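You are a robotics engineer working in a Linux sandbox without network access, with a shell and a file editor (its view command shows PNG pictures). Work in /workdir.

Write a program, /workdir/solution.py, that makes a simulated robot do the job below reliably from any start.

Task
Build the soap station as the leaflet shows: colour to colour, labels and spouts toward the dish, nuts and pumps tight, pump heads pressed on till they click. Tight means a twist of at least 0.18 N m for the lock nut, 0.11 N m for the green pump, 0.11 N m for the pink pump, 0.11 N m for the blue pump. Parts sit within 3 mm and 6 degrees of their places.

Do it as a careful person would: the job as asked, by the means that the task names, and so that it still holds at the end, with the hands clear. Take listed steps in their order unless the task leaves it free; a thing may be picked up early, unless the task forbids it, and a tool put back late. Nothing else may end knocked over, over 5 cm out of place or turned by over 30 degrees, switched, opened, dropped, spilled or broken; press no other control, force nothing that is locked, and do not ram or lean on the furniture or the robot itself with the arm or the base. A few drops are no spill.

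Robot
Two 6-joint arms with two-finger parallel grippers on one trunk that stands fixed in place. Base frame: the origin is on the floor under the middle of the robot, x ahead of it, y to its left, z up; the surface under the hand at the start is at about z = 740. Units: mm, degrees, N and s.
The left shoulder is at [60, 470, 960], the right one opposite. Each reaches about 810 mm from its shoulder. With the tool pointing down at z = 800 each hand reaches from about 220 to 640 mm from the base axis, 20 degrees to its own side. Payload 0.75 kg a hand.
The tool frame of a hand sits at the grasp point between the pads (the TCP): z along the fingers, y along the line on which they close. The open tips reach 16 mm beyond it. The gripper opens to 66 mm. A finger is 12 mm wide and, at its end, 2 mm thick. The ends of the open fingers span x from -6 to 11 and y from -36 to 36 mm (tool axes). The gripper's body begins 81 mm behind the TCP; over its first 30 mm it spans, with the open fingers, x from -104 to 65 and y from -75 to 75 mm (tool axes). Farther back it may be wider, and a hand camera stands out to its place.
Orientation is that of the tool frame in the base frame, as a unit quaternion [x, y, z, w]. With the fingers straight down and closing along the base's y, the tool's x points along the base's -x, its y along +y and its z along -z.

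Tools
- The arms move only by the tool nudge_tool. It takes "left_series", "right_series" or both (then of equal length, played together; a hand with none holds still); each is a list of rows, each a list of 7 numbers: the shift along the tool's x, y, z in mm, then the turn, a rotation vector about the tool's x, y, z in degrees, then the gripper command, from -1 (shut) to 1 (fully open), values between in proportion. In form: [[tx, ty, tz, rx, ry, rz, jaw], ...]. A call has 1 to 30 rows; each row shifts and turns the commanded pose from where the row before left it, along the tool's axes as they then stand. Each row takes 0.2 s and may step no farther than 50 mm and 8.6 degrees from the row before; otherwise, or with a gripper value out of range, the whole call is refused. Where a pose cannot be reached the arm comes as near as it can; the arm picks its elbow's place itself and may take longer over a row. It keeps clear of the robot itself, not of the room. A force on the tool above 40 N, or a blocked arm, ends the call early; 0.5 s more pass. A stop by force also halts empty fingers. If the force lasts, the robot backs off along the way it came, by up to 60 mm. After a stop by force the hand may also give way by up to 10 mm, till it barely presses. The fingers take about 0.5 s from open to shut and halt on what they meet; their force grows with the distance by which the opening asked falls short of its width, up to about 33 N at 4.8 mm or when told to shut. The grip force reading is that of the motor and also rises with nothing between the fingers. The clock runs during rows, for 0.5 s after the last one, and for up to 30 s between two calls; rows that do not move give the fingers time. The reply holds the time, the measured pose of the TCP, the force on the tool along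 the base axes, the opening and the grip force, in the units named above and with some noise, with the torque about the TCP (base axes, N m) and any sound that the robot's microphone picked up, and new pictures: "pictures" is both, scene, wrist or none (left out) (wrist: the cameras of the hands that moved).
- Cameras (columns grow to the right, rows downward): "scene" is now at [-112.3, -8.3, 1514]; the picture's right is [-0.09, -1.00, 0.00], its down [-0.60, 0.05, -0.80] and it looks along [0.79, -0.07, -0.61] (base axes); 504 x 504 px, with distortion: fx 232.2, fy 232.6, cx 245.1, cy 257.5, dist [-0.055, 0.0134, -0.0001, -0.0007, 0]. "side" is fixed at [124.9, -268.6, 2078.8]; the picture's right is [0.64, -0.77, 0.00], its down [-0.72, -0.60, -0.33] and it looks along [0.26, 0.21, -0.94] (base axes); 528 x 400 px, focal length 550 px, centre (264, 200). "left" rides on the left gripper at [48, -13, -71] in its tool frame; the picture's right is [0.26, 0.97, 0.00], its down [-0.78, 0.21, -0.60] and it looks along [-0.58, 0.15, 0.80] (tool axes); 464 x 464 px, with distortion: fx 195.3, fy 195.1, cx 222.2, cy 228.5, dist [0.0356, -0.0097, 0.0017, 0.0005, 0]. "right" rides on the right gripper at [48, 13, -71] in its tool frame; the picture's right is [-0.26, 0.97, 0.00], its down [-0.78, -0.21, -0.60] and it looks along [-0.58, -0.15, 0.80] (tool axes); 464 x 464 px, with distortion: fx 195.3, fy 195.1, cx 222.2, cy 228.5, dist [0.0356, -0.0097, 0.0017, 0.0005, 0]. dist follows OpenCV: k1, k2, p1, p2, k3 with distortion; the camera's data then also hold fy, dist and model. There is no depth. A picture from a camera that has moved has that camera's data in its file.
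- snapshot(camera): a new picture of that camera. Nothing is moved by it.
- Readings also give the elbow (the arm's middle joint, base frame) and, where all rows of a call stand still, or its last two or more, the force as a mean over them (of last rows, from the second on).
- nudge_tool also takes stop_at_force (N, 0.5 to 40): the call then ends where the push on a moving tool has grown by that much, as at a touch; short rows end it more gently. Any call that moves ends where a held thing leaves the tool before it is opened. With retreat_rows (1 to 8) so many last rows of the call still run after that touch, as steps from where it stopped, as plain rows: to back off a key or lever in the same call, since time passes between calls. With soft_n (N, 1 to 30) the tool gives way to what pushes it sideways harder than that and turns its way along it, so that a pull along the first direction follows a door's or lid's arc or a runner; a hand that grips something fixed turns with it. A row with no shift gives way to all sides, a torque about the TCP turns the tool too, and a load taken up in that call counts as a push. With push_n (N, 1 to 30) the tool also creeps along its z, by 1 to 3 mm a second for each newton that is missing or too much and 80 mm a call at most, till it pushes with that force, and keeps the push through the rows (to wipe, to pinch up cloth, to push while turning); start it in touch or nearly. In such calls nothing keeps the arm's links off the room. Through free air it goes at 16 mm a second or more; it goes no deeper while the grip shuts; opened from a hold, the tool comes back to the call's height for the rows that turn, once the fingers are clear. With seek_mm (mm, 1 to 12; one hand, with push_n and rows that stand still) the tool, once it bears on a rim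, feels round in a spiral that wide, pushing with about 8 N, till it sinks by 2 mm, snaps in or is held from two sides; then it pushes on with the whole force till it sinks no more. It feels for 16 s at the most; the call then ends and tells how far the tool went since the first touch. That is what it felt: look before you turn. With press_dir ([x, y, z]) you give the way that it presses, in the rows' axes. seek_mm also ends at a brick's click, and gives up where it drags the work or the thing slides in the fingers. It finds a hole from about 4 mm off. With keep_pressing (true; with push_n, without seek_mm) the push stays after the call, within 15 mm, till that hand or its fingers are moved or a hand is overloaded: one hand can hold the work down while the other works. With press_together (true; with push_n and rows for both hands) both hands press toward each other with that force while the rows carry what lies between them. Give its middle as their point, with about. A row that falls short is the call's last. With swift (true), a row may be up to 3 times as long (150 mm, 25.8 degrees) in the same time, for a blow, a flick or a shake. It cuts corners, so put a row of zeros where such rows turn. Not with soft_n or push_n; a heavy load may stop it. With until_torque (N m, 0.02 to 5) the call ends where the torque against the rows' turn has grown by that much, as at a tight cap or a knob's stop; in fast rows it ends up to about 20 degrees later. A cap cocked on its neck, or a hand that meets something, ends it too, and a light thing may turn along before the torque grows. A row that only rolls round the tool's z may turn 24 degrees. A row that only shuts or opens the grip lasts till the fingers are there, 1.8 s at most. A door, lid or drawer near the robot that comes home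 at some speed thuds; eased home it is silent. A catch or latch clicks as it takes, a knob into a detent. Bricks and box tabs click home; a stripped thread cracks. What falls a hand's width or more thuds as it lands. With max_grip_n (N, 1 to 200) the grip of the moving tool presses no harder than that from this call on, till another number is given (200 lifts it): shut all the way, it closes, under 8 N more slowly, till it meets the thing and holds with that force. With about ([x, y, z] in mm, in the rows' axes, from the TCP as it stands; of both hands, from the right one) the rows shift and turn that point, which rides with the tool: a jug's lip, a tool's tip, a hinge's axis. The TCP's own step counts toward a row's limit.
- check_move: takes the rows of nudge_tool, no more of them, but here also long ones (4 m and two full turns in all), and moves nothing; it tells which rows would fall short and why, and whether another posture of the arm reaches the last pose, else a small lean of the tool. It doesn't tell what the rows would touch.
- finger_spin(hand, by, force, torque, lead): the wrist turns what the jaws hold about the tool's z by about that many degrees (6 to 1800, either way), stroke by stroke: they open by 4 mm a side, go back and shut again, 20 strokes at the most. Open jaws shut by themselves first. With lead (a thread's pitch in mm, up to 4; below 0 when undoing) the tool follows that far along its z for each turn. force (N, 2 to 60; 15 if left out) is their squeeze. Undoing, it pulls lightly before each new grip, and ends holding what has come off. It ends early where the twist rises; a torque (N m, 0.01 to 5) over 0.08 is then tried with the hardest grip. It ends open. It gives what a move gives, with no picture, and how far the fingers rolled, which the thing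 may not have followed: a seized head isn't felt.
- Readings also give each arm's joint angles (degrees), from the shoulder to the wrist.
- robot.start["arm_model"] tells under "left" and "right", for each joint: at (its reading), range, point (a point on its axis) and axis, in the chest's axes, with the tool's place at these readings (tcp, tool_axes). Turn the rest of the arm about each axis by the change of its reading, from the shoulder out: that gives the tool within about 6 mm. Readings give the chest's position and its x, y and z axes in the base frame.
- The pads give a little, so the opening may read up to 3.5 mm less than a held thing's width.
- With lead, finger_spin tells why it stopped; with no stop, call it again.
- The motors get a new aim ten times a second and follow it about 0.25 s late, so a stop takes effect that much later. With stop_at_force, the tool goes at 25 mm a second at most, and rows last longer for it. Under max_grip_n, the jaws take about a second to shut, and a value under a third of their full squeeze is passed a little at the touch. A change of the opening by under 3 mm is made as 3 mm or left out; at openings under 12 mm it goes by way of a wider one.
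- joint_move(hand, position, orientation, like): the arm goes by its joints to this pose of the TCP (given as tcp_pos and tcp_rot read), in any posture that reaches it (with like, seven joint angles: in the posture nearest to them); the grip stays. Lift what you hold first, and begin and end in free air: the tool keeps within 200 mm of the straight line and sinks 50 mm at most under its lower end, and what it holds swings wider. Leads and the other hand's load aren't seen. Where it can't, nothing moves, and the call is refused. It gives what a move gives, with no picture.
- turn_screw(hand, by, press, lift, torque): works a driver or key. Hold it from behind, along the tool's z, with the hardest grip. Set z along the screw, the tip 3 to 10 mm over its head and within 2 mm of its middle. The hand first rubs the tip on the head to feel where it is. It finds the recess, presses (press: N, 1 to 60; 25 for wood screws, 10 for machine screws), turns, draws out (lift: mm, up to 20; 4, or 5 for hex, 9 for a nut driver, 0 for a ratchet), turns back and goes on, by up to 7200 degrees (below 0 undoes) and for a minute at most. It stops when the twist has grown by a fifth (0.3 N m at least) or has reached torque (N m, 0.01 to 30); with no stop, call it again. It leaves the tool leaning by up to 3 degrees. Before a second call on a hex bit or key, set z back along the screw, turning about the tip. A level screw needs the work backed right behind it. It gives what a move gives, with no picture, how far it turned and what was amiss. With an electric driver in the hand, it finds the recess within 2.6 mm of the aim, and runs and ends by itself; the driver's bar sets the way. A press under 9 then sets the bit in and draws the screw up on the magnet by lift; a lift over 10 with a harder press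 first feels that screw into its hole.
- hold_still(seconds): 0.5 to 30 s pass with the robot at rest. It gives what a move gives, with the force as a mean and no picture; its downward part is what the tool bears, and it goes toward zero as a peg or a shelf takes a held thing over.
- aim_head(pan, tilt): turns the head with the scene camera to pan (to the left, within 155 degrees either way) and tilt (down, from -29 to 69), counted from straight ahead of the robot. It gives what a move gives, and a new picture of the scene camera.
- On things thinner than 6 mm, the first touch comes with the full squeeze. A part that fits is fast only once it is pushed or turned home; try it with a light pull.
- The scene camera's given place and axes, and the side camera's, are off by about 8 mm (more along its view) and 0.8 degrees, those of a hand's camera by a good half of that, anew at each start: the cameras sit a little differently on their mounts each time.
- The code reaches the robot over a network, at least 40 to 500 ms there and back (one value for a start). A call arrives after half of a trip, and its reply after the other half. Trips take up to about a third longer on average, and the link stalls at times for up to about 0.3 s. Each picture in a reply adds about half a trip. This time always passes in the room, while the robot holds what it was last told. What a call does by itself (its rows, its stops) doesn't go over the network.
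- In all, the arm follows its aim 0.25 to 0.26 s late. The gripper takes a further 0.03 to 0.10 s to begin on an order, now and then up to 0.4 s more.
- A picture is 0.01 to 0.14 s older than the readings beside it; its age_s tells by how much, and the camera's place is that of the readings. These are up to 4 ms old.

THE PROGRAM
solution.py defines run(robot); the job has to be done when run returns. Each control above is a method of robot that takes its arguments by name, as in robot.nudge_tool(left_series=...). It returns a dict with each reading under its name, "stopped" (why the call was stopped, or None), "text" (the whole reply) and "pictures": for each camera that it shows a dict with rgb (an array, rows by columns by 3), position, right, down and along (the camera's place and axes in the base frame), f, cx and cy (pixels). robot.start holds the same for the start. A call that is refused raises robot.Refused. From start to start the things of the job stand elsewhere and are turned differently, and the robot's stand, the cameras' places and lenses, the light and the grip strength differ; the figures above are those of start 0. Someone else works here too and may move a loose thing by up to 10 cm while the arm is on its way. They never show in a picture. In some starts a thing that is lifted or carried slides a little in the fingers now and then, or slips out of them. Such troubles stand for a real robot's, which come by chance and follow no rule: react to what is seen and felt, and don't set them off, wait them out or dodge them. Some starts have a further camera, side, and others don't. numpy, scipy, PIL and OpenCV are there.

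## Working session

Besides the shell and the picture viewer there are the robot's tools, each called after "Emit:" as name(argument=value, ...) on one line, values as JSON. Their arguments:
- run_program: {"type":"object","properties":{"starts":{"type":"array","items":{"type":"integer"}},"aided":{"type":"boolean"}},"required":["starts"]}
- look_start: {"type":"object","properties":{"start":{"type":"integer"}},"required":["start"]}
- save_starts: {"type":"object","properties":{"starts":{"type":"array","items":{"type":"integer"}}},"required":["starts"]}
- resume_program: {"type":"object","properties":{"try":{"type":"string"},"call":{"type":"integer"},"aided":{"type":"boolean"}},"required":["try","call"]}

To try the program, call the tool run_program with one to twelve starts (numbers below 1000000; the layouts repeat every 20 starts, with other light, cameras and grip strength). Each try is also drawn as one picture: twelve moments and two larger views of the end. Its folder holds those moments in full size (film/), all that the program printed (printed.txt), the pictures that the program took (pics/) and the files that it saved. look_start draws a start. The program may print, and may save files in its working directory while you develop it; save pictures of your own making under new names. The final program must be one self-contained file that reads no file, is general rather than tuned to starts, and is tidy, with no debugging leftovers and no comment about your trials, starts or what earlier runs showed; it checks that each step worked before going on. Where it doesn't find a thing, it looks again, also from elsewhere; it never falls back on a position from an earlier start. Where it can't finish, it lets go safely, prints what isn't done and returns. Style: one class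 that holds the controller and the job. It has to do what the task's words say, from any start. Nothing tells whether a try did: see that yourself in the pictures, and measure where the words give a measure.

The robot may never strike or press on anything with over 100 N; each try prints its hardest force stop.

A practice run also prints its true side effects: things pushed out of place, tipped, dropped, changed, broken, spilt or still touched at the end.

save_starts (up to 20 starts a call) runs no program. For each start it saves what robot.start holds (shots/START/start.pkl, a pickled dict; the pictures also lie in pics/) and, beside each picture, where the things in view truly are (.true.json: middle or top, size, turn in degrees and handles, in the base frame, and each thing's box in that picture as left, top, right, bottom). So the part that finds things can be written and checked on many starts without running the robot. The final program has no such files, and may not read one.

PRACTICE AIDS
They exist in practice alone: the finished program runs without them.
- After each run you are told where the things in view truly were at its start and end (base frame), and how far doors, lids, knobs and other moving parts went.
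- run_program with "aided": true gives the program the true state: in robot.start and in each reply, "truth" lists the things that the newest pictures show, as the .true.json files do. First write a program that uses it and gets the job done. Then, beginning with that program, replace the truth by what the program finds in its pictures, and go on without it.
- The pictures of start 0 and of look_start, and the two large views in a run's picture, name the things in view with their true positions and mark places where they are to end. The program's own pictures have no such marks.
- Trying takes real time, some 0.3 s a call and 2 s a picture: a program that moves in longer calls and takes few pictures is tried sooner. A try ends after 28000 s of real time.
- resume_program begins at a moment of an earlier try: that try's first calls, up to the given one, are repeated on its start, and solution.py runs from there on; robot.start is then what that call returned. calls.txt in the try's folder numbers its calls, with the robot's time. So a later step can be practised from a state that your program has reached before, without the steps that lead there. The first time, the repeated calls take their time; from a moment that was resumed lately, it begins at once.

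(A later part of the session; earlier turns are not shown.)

View /workdir/v/a.png

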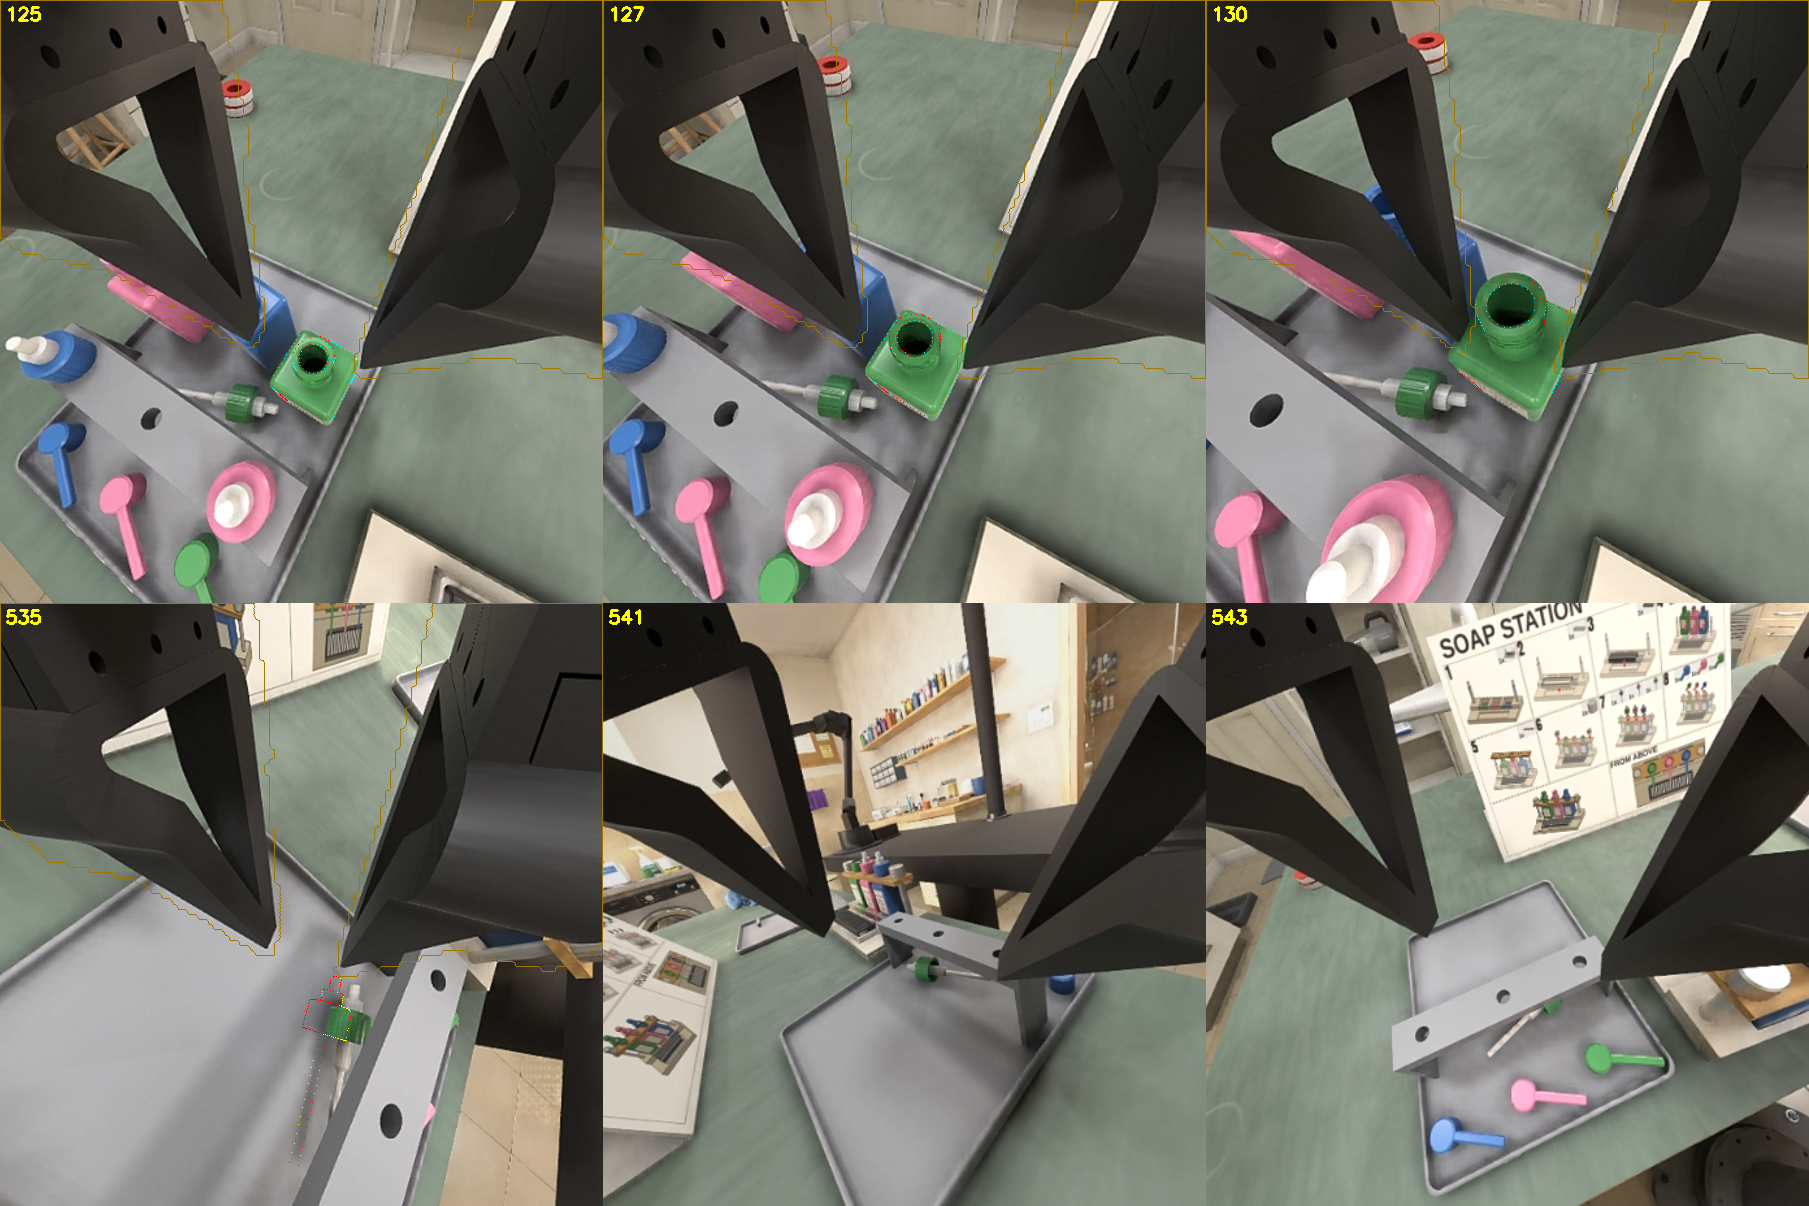

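```bash
cd /workdir && wc -l src/* && cat src/a_geom.py src/c_things.py
```

```text
   122 src/a_geom.py
   282 src/b_vision.py
    84 src/b_xsearch.py
   130 src/c_things.py
   139 src/d_arm.py
   330 src/e_core.py
   187 src/f_handle.py
   150 src/g_fasten.py
   173 src/g_stand.py
   186 src/g_survey.py
   261 src/h_job.py
     2 src/z_run.py
  2046 total
import functools
import itertools
from types import SimpleNamespace as Record

import cv2
import numpy as np
from scipy.spatial import ConvexHull
from scipy.spatial.transform import Rotation

# ---------------------------------------------------------------- geometry (mm, degrees)

X, Y, Z = np.eye(3)
ORIGIN = np.zeros(3)
RAD = np.pi / 180
inv = np.linalg.inv
norm = np.linalg.norm


def unit(v):
    v = np.asarray(v, float)
    return v / (norm(v, axis=-1, keepdims=True) + 1e-12)


def wrap(angle, period=360):
    return (angle + period / 2) % period - period / 2


def frame(rotation=np.eye(3), position=(0, 0, 0)):
    pose = np.eye(4)
    pose[:3, :3], pose[:3, 3] = rotation, position
    return pose


def shift(x=0, y=0, z=0):
    return frame(position=(x, y, z))


def turn(axis, angle=1):
    return frame(cv2.Rodrigues(np.asarray(axis, float) * (angle * RAD))[0])


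def twist(v):
    """The small motion [shift, rotation vector] as a pose."""
    return shift(*v[:3]) @ turn(v[3:])


def untwist(pose):
    return np.r_[pose[:3, 3], Rotation.from_matrix(pose[:3, :3]).as_rotvec(degrees=True)]


def upright(x, y, z, yaw=0):
    return shift(x, y, z) @ turn(Z, yaw)


def yaw_of(pose):
    return np.arctan2(pose[1, 0] - pose[0, 1], pose[0, 0] + pose[1, 1]) / RAD


def bearing(v):
    return np.arctan2(v[1], v[0]) / RAD


def heading(angle):
    return np.array([np.cos(angle * RAD), np.sin(angle * RAD), 0])


def angle_between(a, b):
    return np.arccos(np.clip(unit(a) @ unit(b), -1, 1)) / RAD


def place(pose, points):
    return np.asarray(points, float) @ pose[:3, :3].T + pose[:3, 3]


def adjoint(pose):
    """Carries a small motion from a frame's own axes to those that the frame is given in."""
    a = np.zeros((6, 6))
    a[:3, :3] = a[3:, 3:] = pose[:3, :3]
    a[:3, 3:] = np.cross(pose[:3, 3], pose[:3, :3].T).T * RAD
    return a


def spread(sigmas, pose=np.eye(4)):
    """Covariance of small motions with these deviations along and about the axes of pose."""
    a = adjoint(pose) * np.asarray(sigmas, float)
    return a @ a.T


# ---------------------------------------------------------------- the arms' kinematics

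UPPER_ARM, FOREARM, HAND = 305.9, 300.0, 199.75
AXES = (2, 1, 1, 2, 1, 2)


def links(shoulder, q):
    """The frames after each of the six joints, and that of the tool."""
    steps = (turn(Z, q[0]), turn(Y, q[1]), shift(z=UPPER_ARM) @ turn(Y, q[2]),
             shift(z=FOREARM) @ turn(Z, q[3]), turn(Y, q[4]), turn(Z, q[5]), shift(z=HAND))
    return list(itertools.accumulate(steps, np.matmul, initial=shift(*shoulder)))[1:]


def forward(shoulder, q):
    return links(shoulder, q)[-1]


def jacobian(shoulder, q):
    """The small motions of the tool, in the base frame, that a degree of each joint makes."""
    return np.array([adjoint(link)[:, 3 + axis] for link, axis in zip(links(shoulder, q), AXES)]).T


def inverse(shoulder, tool):
    """Joint angles for one tool pose or an array of them; out of reach, the elbow comes out straight."""
    x, y, z = np.moveaxis(tool[..., :3, 3] - tool[..., :3, 2] * HAND - shoulder, -1, 0)
    bend = np.arccos(np.clip((x * x + y * y + z * z - UPPER_ARM ** 2 - FOREARM ** 2) / (2 * UPPER_ARM * FOREARM), -1, 1))
    lean = np.arctan2(np.hypot(x, y), z) - np.arctan2(FOREARM * np.sin(bend), UPPER_ARM + FOREARM * np.cos(bend))
    yaw = np.arctan2(y, x)
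    (cy, sy), (cp, sp) = ((np.cos(a)[..., None], np.sin(a)[..., None]) for a in (yaw, lean + bend))
    u, v, w = np.moveaxis(tool[..., :3, :3], -2, 0)
    u, v = cy * u + sy * v, cy * v - sy * u
    u, w = cp * u - sp * w, cp * w + sp * u
    return np.stack([yaw, lean, bend, np.arctan2(v[..., 2], u[..., 2]),
                     np.arccos(np.clip(w[..., 2], -1, 1)), np.arctan2(w[..., 1], -w[..., 0])], -1) / RAD
# ---------------------------------------------------------------- the gripper and the things of the job

TABLE, TRAY_FLOOR, TALLEST = 740.0, 744.0, 125.0
TIP = 16.0
COLOURS = ('green', 'pink', 'blue')
POCKETS, POSTS, ROW = (-57.0, 0.0, 57.0), (-106.0, 106.0), 35.0
BAR_TOP, STAND_HALF = 105.0, np.array([120.0, 65.0])
STAND_LEVELS = (8, 14, 21, 28)  # heights over a tray's floor at which a fallen thing may lie on the stand
STAND_FEET = np.array([(x, y, 0.0) for x in (-105, 105) for y in (-50, 50)])


def finger_model(side):
    """One finger of the shut gripper, in the tool frame."""
    near, far, heel, root = np.array([(9.8, -0.8, 13.7), (-0.5, -0.8, 13.7), (20.75, 21, -39), (-23.85, 5.3, -55)]) * (1, side, 1)
    ridge, spine = near + np.outer((0.05, 0.7), heel - near), far + np.outer((0.04, 0.8), root - far)
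    edges = [edge(*ridge, unit((1, 0, -1)), unit((0.4, 0, 1)), DARK, step=1.5),
             edge(*spine, X, -X - 0.3 * side * Y, DARK, step=1.5),
             edge(near - X, far + X, -Z, Z - side * Y, DARK, step=1.5)]
    cuts = (((-0.5, 9.5), (-0.5, 2), TIP), ((-18.5, 20.5), (4, 21), -39))
    blade = [(x, side * y, z) for xs, ys, z in cuts for x in xs for y in ys]
    return shape(edges, [solid(blade), box((-24, 24), (side * 4, side * 26), (-81, -39))])


def stand_model():
    edges = [rectangle((-119.8, 119.8), (5.15, 64.85), 32, 1, BRIGHT, BRIGHT),
             edge((-119, -64.85, 18), (119, -64.85, 18), Z, -Y, BRIGHT, BRIGHT),
             rectangle((-76.25, 76.25), (-57.1, -10.8), 18, 1, FAINT, FAINT, hole=True)]
    edges += [rectangle((x - 22.95, x + 22.95), (ROW - 22.95, ROW + 22.95), 32, 1, BRIGHT, BRIGHT, hole=True)
              for x in POCKETS]
    solids = [box((-120, 120), (-65, 65), (4, 12)), box((-120, 120), (-65, -57), (4, 18)),
              box((-120, 120), (-11, 5), (4, 18)), box((-120, 120), (5, 12), (4, 32)), box((-120, 120), (58, 65), (4, 32))]
    for x in POSTS:
        s = np.sign(x)
        edges += [edge((s * 119.8, -64, 18), (s * 119.8, 4, 18), Z, s * X, BRIGHT, BRIGHT),
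                  barrel(x, ROW, (36, 95), 6, EITHER), barrel(x, ROW, (101, 116), 3.75, EITHER)]
        solids += [box((s * 76.3, s * 120), (-65, 5), (4, 18)), box((s * 80, s * 120), (5, 65), (4, 32)),
                   box((s * 23, s * 34), (5, 65), (4, 32)), cylinder(x, ROW, (32, 97), 6), cylinder(x, ROW, (97, 119), 3.75)]
    return shape(edges, solids, period=360)


def dish_model():
    length, width = (-75, 75), (-22, 22)
    return shape([rectangle(length, width, 15.8, 1, BRIGHT, BRIGHT, radius=0.9, corner=6)], [box(length, width, (0, 16))], period=180)


def grid_model():
    length, edges, solids = (-71, 71), [], [box((-71, 71), (-18, 18), (17, 20))]
    for s in (-1, 1):
        rail = sorted((s * 18, s * 15.6))
        edges += [edge((-70, s * 18, z), (70, s * 18, z), face * Z, s * Y, DARK, FAINT, step=4) for z, face in ((20, 1), (0, -1))]
        edges += [corners(length, rail, (1, 16), DARK, step=1), edge((s * 71, -18, 20), (s * 71, 18, 20), Z, s * X, EITHER, step=1.5)]
        edges += [edge((s * x, -12, 20), (s * x, 12, 20), Z, s * X, NONE, FAINT, step=8) for x in np.linspace(-67.45, 71, 18)]
        solids.append(box(length, rail, (0, 20)))
    return shape(edges, solids, period=180)


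def bar_model():
    length, width = (-118.9, 118.9), (-18.9, 18.9)
    holes = [(x, 12.1) for x in POCKETS] + [(x, 4.75) for x in POSTS]
    return shape([rectangle(length, width, 7.9, 1, WOOD, BRIGHT), rectangle(length, width, 0, -1, WOOD)]
                 + [ring(np.array([x, 0, 7.9]), radius, 1, WOOD, BRIGHT, hole=True) for x, radius in holes],
                 [box(length, width, (0, 8))], period=180)


def supports_model():
    """The blocks under the bar, in its frame."""
    return shape([np.zeros((0, 21))], [box((s * 62, s * 88), (-25, 25), (-12, -2)) for s in (-1, 1)], period=180)


def nut_model():
    return shape([ring(Z * 18.6, 12.3, 1, EITHER, rounding=2, step=1.5), ring(ORIGIN, 12.3, -1, EITHER, step=1.5),
                  ring(Z * 18.6, 10.7, 1, NONE, BRIGHT, step=2), barrel(0, 0, (2, 16), 12.3, EITHER, step=1.5)],
                 [cylinder(0, 0, (0, 18.6), 12.3)], period=0)


def bottle_model(colour):
    hue, side = HUE[colour], (-21.85, 21.85)
    return shape([corners(side, side, (5, 78), hue, 3.5), rectangle(side, side, 83.05, 1, hue, radius=3.5, corner=5),
                  rectangle(side, side, 0, -1, hue, radius=3.5, corner=5), barrel(0, 0, (92, 110), 11.05, hue),
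                  ring(Z * 112.3, 11.05, 1, hue, rounding=1), ring(Z * 112.3, 7.5, 1, BRIGHT, BRIGHT, hole=True, step=2)],
                 [box((-21.5, 21.5), (-21.5, 21.5), (0, 83)), cylinder(0, 0, (83, 112), 11)], period=360)


def pump_model(colour):
    hue = HUE[colour]
    return shape([ring(Z * 18.4, 15.05, 1, hue, rounding=1.5, step=1.5), ring(ORIGIN, 15.05, -1, hue, step=1.5),
                  barrel(0, 0, (1, 16), 15.05, hue, 1.5), barrel(0, 0, (20, 27), 7.5, EITHER, 1.5),
                  ring(Z * 27.15, 7.5, 1, EITHER), barrel(0, 0, (29, 36), 3.75, EITHER, 1.5),
                  ring(Z * 38.2, 3.75, 1, EITHER, rounding=1), barrel(0, 0, (-68, -2), 2.5, EITHER, 4)],
                 [cylinder(0, 0, (0, 18.4), 15), cylinder(0, 0, (18, 27), 7.5), cylinder(0, 0, (27, 38), 3.75),
                  cylinder(0, 0, (-70, 0), 2.5)], period=0)


def head_model(colour):
    hue, levels = HUE[colour], ((1, 15.6), (-1, 14))
    spout = [edge((s, -52, z), (s, -13, z), face * Z, s * X, hue, radius=2, step=1.5) for s in (-1, 1) for face, z in levels]
    spout += [edge((-2, -52, z), (2, -52, z), face * Z, -Y, hue, radius=2, step=1.5) for face, z in levels]
    return shape([ring(Z * 17.5, 11.4, 1, hue, rounding=1.5, step=1.5), ring(ORIGIN, 11.4, -1, hue, step=1.5),
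                  barrel(0, 0, (1, 15), 11.4, hue, 1.5), *spout],
                 [cylinder(0, 0, (0, 17.5), 11.4), box((-3, 3), (-54, -10), (12, 17.5))], period=360)


def tray_model(rack):
    edges = [rectangle((-134.2, 134.2), (-114, 114), 14.3, 1, EITHER, radius=2, corner=12, step=5)]
    solids = [box((s * 129, s * 134), (-114, 114), (0, 14.5)) for s in (-1, 1)]
    solids += [box((-134, 134), (s * 109, s * 114), (0, 14.5)) for s in (-1, 1)]
    if rack:
        across, along = (-54.4, -18.4), (-97, 97)
        edges += [rectangle(across, along, 78, 1, EITHER, EITHER), rectangle(across, along, 64, -1, EITHER, corner=10)]
        solids += [box(across, along, (64, 78))] + [box(across, (s * 89, s * 97), (4, 64)) for s in (-1, 1)]
    return shape(edges, solids, period=360 if rack else 180)


def leaflet_model():
    up, face = np.array([(0.445, 0, 0.896), (-0.896, 0, 0.445)])
    a, b, c, d = outline = np.array([-210 * Y, 210 * Y, 210 * Y + 297 * up, -210 * Y + 297 * up])
    sides = ((a, b, -up), (b, (b + c) / 2, Y), (a, (a + d) / 2, -Y))
    return shape([edge(start, end, face, 0.1 * out - face, BRIGHT, step=8) for start, end, out in sides],
                 [solid([*outline, *outline + X])], period=360)


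@functools.cache
def model_of(name):
    first, *rest = name.split()
    if first in COLOURS:
        return {'bottle': bottle_model, 'pump': pump_model, 'head': head_model}[rest[0]](first)
    if rest == ['tray']:
        return tray_model(first == 'bottle')
    return {'stand': stand_model, 'dish': dish_model, 'grid': grid_model, 'bar': bar_model, 'nut': nut_model,
            'leaflet': leaflet_model, 'supports': supports_model}[first]()
```

```bash
cd /workdir && cat src/d_arm.py
```

```text
# ---------------------------------------------------------------- what an arm can do

JOINT_LOW, JOINT_HIGH = np.array([-120, -30, 18, -100, 12, -168]), np.array([120, 78, 150, 100, 122, 168])
STIFFNESS = np.array([43, 265, 227, 10.4, 37, 10.4]) * 1000 * RAD * RAD  # N mm of work per square degree
ARM_ERRORS = (0.6, 0.4, 0.4, 2.2, 2.2, 2.2, 4.5, 4.5, 7, 0.5, 0.5, 0.5, 5, 5, 6, 0.3, 0.3, 0.3)  # joints, camera, shoulder
STROKE, TORQUE_NOISE, UPRIGHT, DETOUR = 290.0, 0.035, np.eye(4), 8.0
FINGERS = {side: finger_model(side) for side in (-1, 1)}
PALM = shape([np.zeros((0, 21))], [box((-28, 28), (-78, 78), (-110, -64)), box((-108, -20), (-29, 29), (-138, -79)),
                                   box((20, 68), (-29, 29), (-94, -58)), box((-38, 38), (-38, 38), (-225, -105))])
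PLINTH = np.array([(190, y, z) for y in range(-600, 600, 5) for z in (810, 835)])  # the front edge of the robot's own stand
FOREARM_BODY = shape([np.zeros((0, 21))], [cylinder(0, 0, (-FOREARM, 30), 42)])


def sag(q):
    """How far the joints come to rest beyond their aims under the arm's weight."""
    return np.array([0, 0.45 + 1.2 * np.sin(q[1] * RAD), 0.55, 0, 0, 0])


def friction(q):
    """How far an aim has to lead before its joint moves."""
    return np.array([0.26, 0.4 + 0.5 * np.sin(q[1] * RAD), 0.42, 0.1, 0.13, 0.25])


def effort(q):
    """How awkward a posture is; infinite beyond the joints' limits."""
    room = np.minimum(q - JOINT_LOW, JOINT_HIGH - q)
    cost = (np.maximum(1 - room / (10, 10, 27, 60, 25, 30), 0) ** 2) @ (1, 1, 6, 2, 2, 2) + np.abs(q[..., 5]) / 300
    return np.where(room.min(-1) < 0, np.inf, cost + np.maximum(30 - q[..., 2], 0) ** 2 / 12)


def pointing(point, yaw, tilt=0.0, lean=0.0):
    """The tool at a point, fingers down, its camera looking toward yaw, its fingers tilted that way too."""
    return upright(*point, yaw) @ turn(X, lean) @ turn(Y, 180 - tilt)


def pinch(point, yaw, tilt=0.0):
    """The tool's pose for holding with the ends of the pads, the fingertips reaching down to a point."""
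    rise = 6 * abs(np.cos(tilt * RAD)) + 9.8 * max(np.sin(tilt * RAD), 0)
    return pointing(point + rise * Z, yaw, tilt) @ shift(z=6 - TIP)


def withdrawn(tool, height):
    """A tool pose moved back from a grip: upward, as nearly as the plane between the fingers allows."""
    return shift(*height * unit(Z - tool[:3, 1] * tool[2, 1])) @ tool


def fingers_at(width):
    return [(model, shift(y=side * width / 2)) for side, model in FINGERS.items()]


def hand_at(tool, width):
    return [(model, tool @ pose) for model, pose in fingers_at(width)] + [(PALM, tool)]


def eased(steps):
    """The shares of a way after each row, with a gentle start and end."""
    sizes = np.r_[0.4, np.ones(max(int(np.ceil(steps - 0.8)), 0)), 0.4] if steps > 0.4 else np.ones(1)
    return np.cumsum(sizes) / sizes.sum()


def gap_to(points, bodies, limit):
    """The least distance, up to limit, between points and bodies, given as (model, pose)."""
    for model, pose in bodies:
        ends = place(pose, model.corners)
        near = points[points[:, 2] > ends[:, 2].min() - limit]
        near = near[((near > ends.min(0) - limit) & (near < ends.max(0) + limit)).all(1)]
        if len(near):
            limit = min(limit, distances(model.planes, place(inv(pose), near)).min())
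        if limit < -5:
            break
    return limit


def crowding(tool, width, points, least=0.0):
    """How near the hand comes to these points on its way down to a tool pose; infinite if nearer than least."""
    gap = gap_to(points, [body for z in (0, 15, 40, 70) for body in hand_at(withdrawn(tool, z), width + 8)], 6)
    return np.inf if gap < least else 3 * (1 - gap / 6) ** 2


def apart(first, second):
    """How far the stand's feet lie apart at two of its poses."""
    return norm((place(first, STAND_FEET) - place(second, STAND_FEET))[:, :2], axis=1).max()


def grips(width, low, yaws, at=(0, 0), tilts=range(-40, 51, 10), cost=0.0):
    """Ways to hold a thing, in its frame: across this width, with the fingertips low mm above its foot."""
    return [Record(pose=pinch(np.array([*at, low]), yaw, tilt), width=width, tilt=tilt, cost=cost) for yaw in yaws for tilt in tilts]


def long_grips(width, low):
    return [grip for x in (0, -30, 30) for grip in grips(width, low, LENGTHWISE, (x, 0), cost=abs(x) / 30)]


def handling(lift, entry, ways, poses=(UPRIGHT,), rest=0.0, twist=0.0, travel=0.0, makeshifts=(), plain=0.52):
    """lift: the rise that frees a thing; entry and rest: how far above its seat it meets its opening and comes to lie;
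    poses: how it may stand or lie on a floor; twist and travel: what its thread takes;
    makeshifts: grips that serve only to move it to a better place; plain: the share of its outline that must show."""
    play = (0.4, 0.4, 2.5, 0.3, 0.3, 0.5) if twist else (0.8, 0.8, 2.5, 1.5, 1.5, 2) if rest else (1.2, 1.2, 0.4, 0.3, 0.3, 1.5)
    return Record(lift=lift, entry=entry, rest=rest, twist=twist, travel=travel, grips=ways, poses=poses,
                  makeshifts=makeshifts, plain=plain, play=play)


def lying(radius):
    return shift(z=radius) @ turn(Y, 90)


ROUND, LENGTHWISE, ANY_TILT = range(0, 360, 15), (0, 180), range(-120, 121, 10)
KINDS = {
    'dish': handling(30, 6, long_grips(44, 7.5), plain=0.68),
    'grid': handling(30, 11.8, long_grips(36, 12.5)),
    'bottle': handling(35, 20, grips(22, 88, ROUND, tilts=ANY_TILT), [UPRIGHT, lying(21.85)]),
    'bar': handling(40, 27.5, long_grips(37.8, 0), [UPRIGHT, shift(z=12)]),
    'nut': handling(30, 14, grips(24.6, 3, ROUND, tilts=ANY_TILT), [UPRIGHT, lying(12.3)], rest=7.7, twist=0.18, travel=2200),
    'pump': handling(95, 15.3, grips(30, 3, ROUND, tilts=ANY_TILT), [shift(z=74), lying(15)], rest=6, twist=0.11, travel=720,
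                     makeshifts=grips(7.5, 23, ROUND, tilts=(70, 80, 90, -70, -80, -90), cost=2)),
    'head': handling(30, 11, grips(22.8, 3, (-120, -105, -90, -75, -60))
                     + grips(22.8, 3, (60, 75, 90, 105, 120), cost=0.5), rest=5.5),
}


def kind_of(name):
    return None if name.endswith('tray') else next((KINDS[word] for word in name.split() if word in KINDS), None)


def leaflet_steps(pockets, pumps):
    """The leaflet's panels, each a list of steps, with seats in the stand's frame; hosts are what a thing goes onto.

    pockets tells where each colour goes, pumps in which order the pumps are taken.
    """
    def step(action, name, x, y, z, *hosts):
        return Record(action=action, name=name, seat=shift(x, y, z), hosts=hosts, costs=None, stuck=False, tries=0, checked=False)

    return [[step('put', 'dish', 0, -34, 12)],
            [step('put', 'grid', 0, -34, 16, 'dish')],
            [step('put', colour + ' bottle', x, ROW, 12) for colour, x in pockets.items()],
            [step('put', 'bar', 0, ROW, 97, *(colour + ' bottle' for colour in pockets))],
            [step(action, f'nut {k + 1}', x, ROW, BAR_TOP) for action in ('put', 'screw') for k, x in enumerate(POSTS)],
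            [step(action, colour + ' pump', pockets[colour], ROW, 109, colour + ' bottle') for colour in pumps for action in ('put', 'screw')],
            [step(action, colour + ' head', x, ROW, 136, colour + ' pump') for colour, x in pockets.items() for action in ('put', 'press')]]
```

```bash
cd /workdir && cat src/e_core.py
```

```text
class Trouble(Exception):
    """A step did not work."""


class SoapStation:
    """Keeps an estimate of the arms' errors and of where the things are, moves the arms, and does the job."""

    # ------------------------------------------------------------ the estimate

    def __init__(self, robot):
        self.robot, self.things, self.trays, self.rng = robot, {}, [], np.random.default_rng(0)
        self.panels, self.unexplored, self.clicks = [], TALLEST, 0
        self.cov = np.zeros((0, 0))
        self.jitter = self.reserve(np.zeros(6))
        self.arms = [self.make_arm(name, side) for name, side in (('left', 1), ('right', -1))]
        self.read(robot.start)
        for arm in self.arms:
            arm.aim = arm.q - sag(arm.q)

    def reserve(self, sigmas):
        """Makes room in the covariance for further unknowns, and tells their indices."""
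        first = len(self.cov)
        self.cov = np.pad(self.cov, (0, len(sigmas)))
        self.cov[first:, first:] = np.diag(np.square(sigmas))
        return np.arange(first, len(self.cov))

    def make_arm(self, name, side):
        start = self.robot.start
        shoulder = np.array([60.0, 470.0 * side, 0]) + start['chest position']
        sigmas = np.array(ARM_ERRORS)
        if side > 0:
            sigmas[[12, 13, 17]] = 0  # the left shoulder fixes the frame in which things are told
        return Record(name=name, side=side, shoulder=shoulder, base=shift(*shoulder), offset=np.zeros(6),
                      mount=inv(self.tcp(start, name)) @ make_view(start['pictures'][name]).pose,
                      slot=self.reserve(sigmas), lead=np.zeros(6), jaw=1.0, held=None)

    def add_thing(self, name, pose, sigmas):
        """Takes a thing to lie loose at this pose, with these deviations along and about the base's axes."""
        slot = self.things[name].slot if name in self.things else self.reserve(np.zeros(6))
        thing = self.things.setdefault(name, Record(name=name, model=model_of(name), kind=kind_of(name), slot=slot))
        thing.seat, thing.turned, thing.twist, thing.clicked, thing.least = None, 0.0, 0.0, False, 0.48
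        self.assume(thing, None, pose, sigmas, frame(pose[:3, :3].T))
        return thing

    def assume(self, thing, parent, pose, sigmas, about=np.eye(4)):
        """Starts afresh on where a thing is: at this pose, in the frame of a parent thing, a hand or the base."""
        thing.parent, thing.pose = parent, pose
        self.renew(thing.slot, 0)
        self.cov[np.ix_(thing.slot, thing.slot)] = spread(sigmas, about)

    def renew(self, slot, sigmas):
        self.cov[slot, :] = self.cov[:, slot] = 0
        self.cov[slot, slot] = np.square(sigmas)

    def loosen(self, slot, sigmas):
        self.cov[slot, slot] += np.square(sigmas)

    def pose_of(self, item):
        """The true pose of a thing or of an arm's tool."""
        if item is None:
            return np.eye(4)
        if hasattr(item, 'shoulder'):
            return self.tool_at(item, item.q)
        return self.pose_of(item.parent) @ item.pose

    @staticmethod
    def tool_at(arm, q):
        return arm.base @ forward(ORIGIN, q + arm.offset)

    @staticmethod
    def joints_for(arm, tool):
        return inverse(ORIGIN, inv(arm.base) @ tool) - arm.offset

    def dependence(self, item):
        """The small motions of a thing or tool, in the base frame, that a unit of each unknown makes."""
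        if item is None:
            return np.zeros((6, len(self.cov)))
        if hasattr(item, 'shoulder'):
            h = self.dependence(None)
            h[:, item.slot[:6]] = adjoint(item.base) @ jacobian(ORIGIN, item.q + item.offset)
            h[:, item.slot[12:]] = adjoint(item.base)
            h[:, self.jitter] = adjoint(self.pose_of(item))
        else:
            h = self.dependence(item.parent)
            h[:, item.slot] = adjoint(self.pose_of(item))
        return h

    def match(self, view, model, pose, dependence, behind=(), doubt=0.0):
        """Fits a model, expected at pose, to a hand's picture; doubt is a further covariance of that pose."""
        arm = view.arm
        camera = self.pose_of(arm) @ arm.mount
        h = dependence - self.dependence(arm)
        h[:, arm.slot[6:12]] -= adjoint(camera)
        h = adjoint(inv(pose)) @ h
        expected, cov = inv(camera) @ pose, h @ self.cov @ h.T + spread((0.15,) * 6) + doubt
        fit = fit_pose(view, model, expected, cov, [(other, inv(camera) @ at) for other, at in behind])
        fit.h, fit.prior, fit.away = h, cov, untwist(inv(expected) @ fit.pose)
        return fit

    def absorb(self, fit, least):
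        """Corrects the estimate by a fit if that is convincing; a fit is lost if the picture speaks against it."""
        fit.good = fit.share >= least and fit.count >= 14 and fit.off < 5
        fit.lost = not fit.good and fit.shown >= 28
        if fit.good:
            gain = self.cov @ fit.h.T @ inv(np.eye(6) + fit.info @ (fit.prior + spread((0.02 * norm(fit.away),) * 6)))
            self.correct(gain @ (fit.info @ fit.away + fit.pull))
            self.cov -= gain @ fit.info @ fit.h @ self.cov
            self.cov = (self.cov + self.cov.T) / 2
        return fit

    def correct(self, change):
        for arm in self.arms:
            arm.offset = arm.offset + change[arm.slot[:6]]
            arm.mount = arm.mount @ twist(change[arm.slot[6:12]])
            arm.base = arm.base @ twist(change[arm.slot[12:]])
        for thing in self.things.values():
            thing.pose = thing.pose @ twist(change[thing.slot])

    def see(self, view, thing, least=0.5, slides=((0.1, 1.5), (1, 5))):
        """Measures a thing in the newest picture, allowing that it has crept or slid if it then fits clearly better.

        slides are the shares of its slack that are tried, each with the penalty that its fit has to make up for.
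        """
        known, best = (view, thing.model, self.pose_of(thing), self.dependence(thing), self.bodies(thing)), Record(score=-np.inf)
        for share, penalty in ((0, 0), *slides):
            if best.score < 21 - penalty:
                fit = self.match(*known, share * self.slack(thing))
                fit.score, fit.slid = 25 * fit.share * min(fit.count / 40, 1) - fit.off ** 2 / 2 - penalty, share
                best = max(best, fit, key=lambda fit: fit.score)
        if best.share >= least:
            self.cov[np.ix_(thing.slot, thing.slot)] += best.slid * self.slack(thing)
        return self.absorb(best, least)

    def watch(self, view, *things):
        return [self.see(view, thing, thing.least) for thing in things]

    def slack(self, thing):
        """The covariance of the ways in which a thing may have slid: in the fingers, on its seat or on the table."""
        if hasattr(thing.parent, 'shoulder'):
            return spread((3, 0.3, 3, 1, 5, 2), inv(thing.pose) @ shift(z=10))
        if thing.parent is not None:
            return spread(thing.kind.play)
        return spread((5, 5, 0.5, 0.3, 0.3, 4), frame(thing.pose[:3, :3].T))

    def see_fingers(self, view):
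        """Measures where the camera sits on the hand, from the outline of the open fingers."""
        arm, bare = view.arm, Record(**{**vars(view), 'covered': 0 * view.covered})
        edges = [np.c_[place(pose, model.edges[:, :3]), model.edges[:, 3:]] for model, pose in fingers_at(arm.width)]
        both = shape(edges, [box((0, 1), (0, 1), (100, 101))])
        return self.absorb(self.match(bare, both, self.pose_of(arm), self.dependence(arm)), 0.75)

    def cover(self, view):
        """Marks the part of a hand's picture that its fingers hide."""
        height, width = view.covered.shape
        uv = np.stack(np.meshgrid(np.arange(1.5, width, 4), np.arange(1.5, height, 4)), -1)
        ends, mask = 150 * rays(view, uv), False
        for model, pose in fingers_at(view.arm.width):
            camera = inv(pose) @ view.arm.mount
            mask = mask | hidden(model.planes, place(camera, ends), camera[:3, 3], 1.5)
        view.covered = cv2.resize(mask.reshape(uv.shape[:2]).astype(np.float32), (width, height))

    # ------------------------------------------------------------ moving

    @staticmethod
    def tcp(reply, name):
        return frame(Rotation.from_quat(reply[name + '_tcp_rot']).as_matrix(), reply[name + '_tcp_pos'])

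    def read(self, reply):
        for arm in self.arms:
            arm.q = inverse(arm.shoulder, self.tcp(reply, arm.name))
            arm.width = reply[arm.name + '_grip_width']
        self.clicks += any(word in reply.get('heard', '') for word in ('snap', 'click'))
        self.reply = reply

    def play(self, arm, aims, look=False, may_stop=False, **options):
        """Sends the arm's aim through these joint angles, one a row, and returns a picture if asked to look."""
        rows, at = [], forward(ORIGIN, arm.aim)
        for aim in [*aims, aims[-1]]:
            goal = forward(ORIGIN, aim)
            step = untwist(inv(at) @ goal)
            count = int(max(norm(step[:3]) / 49, norm(step[3:]) / 8.5)) + 1
            for left in range(count, 0, -1):
                step = untwist(inv(at) @ goal) / left
                rows.append([*map(float, step), arm.jaw])
                at = at @ twist(step)
        arm.aim = aims[-1]
        for first in range(0, len(rows), 30):
            view = self.nudge(arm, rows[first:first + 30], look and first + 30 >= len(rows), **options)
            if self.reply['stopped']:
                arm.aim, arm.lead = arm.q, np.zeros(6)
                if not may_stop:
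                    raise Trouble(f'the {arm.name} arm was stopped: {self.reply["stopped"]}')
                break
        return view

    def nudge(self, arm, rows, look, **options):
        self.read(self.robot.nudge_tool(**{arm.name + '_series': rows}, pictures='wrist' if look else 'none', **options))
        if not look:
            return None
        view = make_view(self.reply['pictures'][arm.name])
        view.arm, view.q = arm, arm.q
        self.cover(view)
        self.renew(self.jitter, (0.2, 0.2, 0.2, 0.08, 0.08, 0.08))
        self.loosen(arm.slot[:6], 0.015)
        if arm.held:
            self.cov[np.ix_(arm.held.slot, arm.held.slot)] += 0.002 * self.slack(arm.held)
        return view

    def follow(self, arm, path, look=False, push=None, loads=None, **options):
        """Moves through joint angles, each aim leading its joint by the friction.

        With push (N) it expects contact at the end; loads are forces and torques to be exerted along the way.
        """
        aims, aim, last, moved = [], arm.aim, arm.q, np.zeros(6, bool) | (loads is not None)
        for q in path:
            moving = np.abs(q - last) > 0.04
            last = np.where(moving, q, last)
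            arm.lead = np.where(moving, np.sign(q - (path[len(aims) - 1] if aims else arm.q)), arm.lead)
            moved |= moving
            aim = np.where(moved, last - sag(q) + arm.lead * friction(q), aim)
            aims.append(aim)
        if loads is not None:
            aims = [aim + self.strain(arm, q, *load) for aim, q, load in zip(aims, path, loads)]
        if push is not None:
            strain = self.strain(arm, path[-1], push)
            aims += [aim + strain * share for share in eased(norm(push) / 3)]
        view = self.play(arm, aims, look, **options)
        if push is None and loads is None:
            rest, band = arm.q - sag(arm.q), friction(arm.q)
            arm.aim = np.where(moved, 0.3 * arm.aim + 0.7 * (rest + arm.lead * band), np.clip(arm.aim, rest - band, rest + band))
        return view

    def strain(self, arm, q, force, torque=ORIGIN):
        """The lead of the aims that makes the tool push with this force (N) and torque (N mm)."""
        motion = adjoint(inv(shift(*self.tool_at(arm, q)[:3, 3])) @ arm.base) @ jacobian(ORIGIN, q + arm.offset)
        return motion.T @ np.r_[force, torque * RAD] / STIFFNESS

    def line(self, arm, start, goal, pace=25.0):
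        """The joint angles along a straight way, at pace mm a row."""
        step = untwist(inv(start) @ goal)
        shares = eased(max(norm(step[:3]) / pace, norm(step[3:]) / min(7, pace / 2)))
        return [self.joints_for(arm, start @ twist(step * share)) for share in shares]

    def swing(self, arm, start, goal, pace):
        """The joint angles along an even way between two postures."""
        tools = [forward(ORIGIN, start + (goal - start) * share) for share in np.linspace(0, 1, 7)]
        steps = np.array([untwist(inv(a) @ b) for a, b in zip(tools, tools[1:])])
        rows = 6 * max(norm(steps[:, :3], axis=1).max() / pace, norm(steps[:, 3:], axis=1).max() / 8)
        return [start + (goal - start) * share for share in eased(rows)]

    def slide(self, arm, goal, pace=25.0, **options):
        return self.follow(arm, self.line(arm, self.pose_of(arm), goal, pace), **options)

    def relax(self, arm):
        """Takes the strain off the joints, so that the hand stays where it is when it lets go."""
        arm.lead = np.zeros(6)
        self.play(arm, [arm.aim + (arm.q - sag(arm.q) - arm.aim) * share for share in (0.4, 0.8, 1)])

    def look(self, arm):
        return self.play(arm, [arm.aim], look=True)

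    def set_jaws(self, arm, width, look=False, **options):
        arm.jaw = float(np.clip(width / 33 - 1, -1, 1))
        return self.play(arm, [arm.aim], look, **options)

    # ------------------------------------------------------------ keeping clear

    def bodies(self, *but):
        return [(thing.model, self.pose_of(thing)) for thing in self.things.values() if all(thing is not other for other in but)]

    def obstacles(self, *but):
        return np.vstack([place(pose, model.skin) for model, pose in self.bodies(*but)] + [PLINTH])

    def clearance(self, arm, q, points, width, load=None, limit=20.0):
        """The least distance, up to limit, of hand, forearm and load (model, pose in the hand) from points and table."""
        frames = [arm.base @ link for link in links(ORIGIN, q + arm.offset)]
        bodies = hand_at(frames[6], width) + ([(load[0], frames[6] @ load[1])] if load else [])
        height = min(place(pose, model.corners)[:, 2].min() for model, pose in bodies) - self.floor_at(frames[6][:3, 3])
        return gap_to(points, bodies + [(FOREARM_BODY, frames[3])], min(limit, height - self.unexplored))

    def raised(self, arm, q, level):
        """A posture with the tool as at q but no lower than level, drawn toward the shoulder as far as need be."""
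        tool = self.tool_at(arm, q)
        tool[2, 3] = max(tool[2, 3], level)
        inward = unit((arm.shoulder - tool[:3, 3]) * (1, 1, 0))
        for pull in range(0, 200, 10):
            above = self.joints_for(arm, shift(*inward * pull) @ tool)
            if above[2] > min(q[2], 32) - 0.1:
                break
        above[5] = q[5] + wrap(above[5] - q[5])
        return np.clip(above, np.minimum(q, JOINT_LOW), np.maximum(q, JOINT_HIGH))

    def travel(self, arm, goal, look=False, margin=14.0):
        """Goes to a tool pose in free air, by the lowest way that keeps clear of everything."""
        end = self.joints_for(arm, goal)
        load = (arm.held.model, arm.held.pose) if arm.held else None
        points, width = self.obstacles(arm.held), arm.width if arm.held else max(arm.width, 33 * (arm.jaw + 1))
        ends = [(self.tool_at(arm, q)[:3, 3], self.clearance(arm, q, points, width, load)) for q in (arm.q, end)]

        def spare(q):
            at = self.tool_at(arm, q)[:3, 3]
            needed = min(margin, *(gap - 1.5 + 0.15 * norm(at - point) for point, gap in ends))
            return self.clearance(arm, q, points, width, load, margin) - needed

        best = None
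        for level in range(770 if arm.held else 890, 1080, 30):
            stops = [arm.q, self.raised(arm, arm.q, level), self.raised(arm, end, level), end]
            legs = [(a, b) for a, b in zip(stops, stops[1:]) if np.abs(a - b).max() > 0.05] or [(arm.q, end)]
            least = min(spare(q) for a, b in legs for q in self.swing(arm, a, b, 14))
            if best is None or least > best[0]:
                best = least, legs
            if least >= 0:
                break
        if best[0] < -margin / 2:
            raise Trouble(f'the {arm.name} arm has no clear way')
        path = [q for a, b in best[1] for q in self.swing(arm, a, b, 30 if arm.held else 44)]
        return self.follow(arm, path, look)

    def park(self, arm):
        self.travel(arm, pointing(arm.shoulder + (250, 40 * arm.side, 70), 0))

    def make_room(self, arm):
        for other in self.arms:
            if other is not arm and norm(self.pose_of(other)[:2, 3] - other.shoulder[:2]) > 300:
                self.park(other)

    def viewpoint(self, arm, target, distance, yaw, tilt, lean=0.0):
        """The tool pose from which the hand's camera shows a point in the free part of its picture."""
        tool = pointing(ORIGIN, yaw, tilt, lean)
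        return shift(*target - place(tool, arm.mount[:3, 3] + distance * unit((-0.33, 0.08 * arm.side, 0.94)))) @ tool
```

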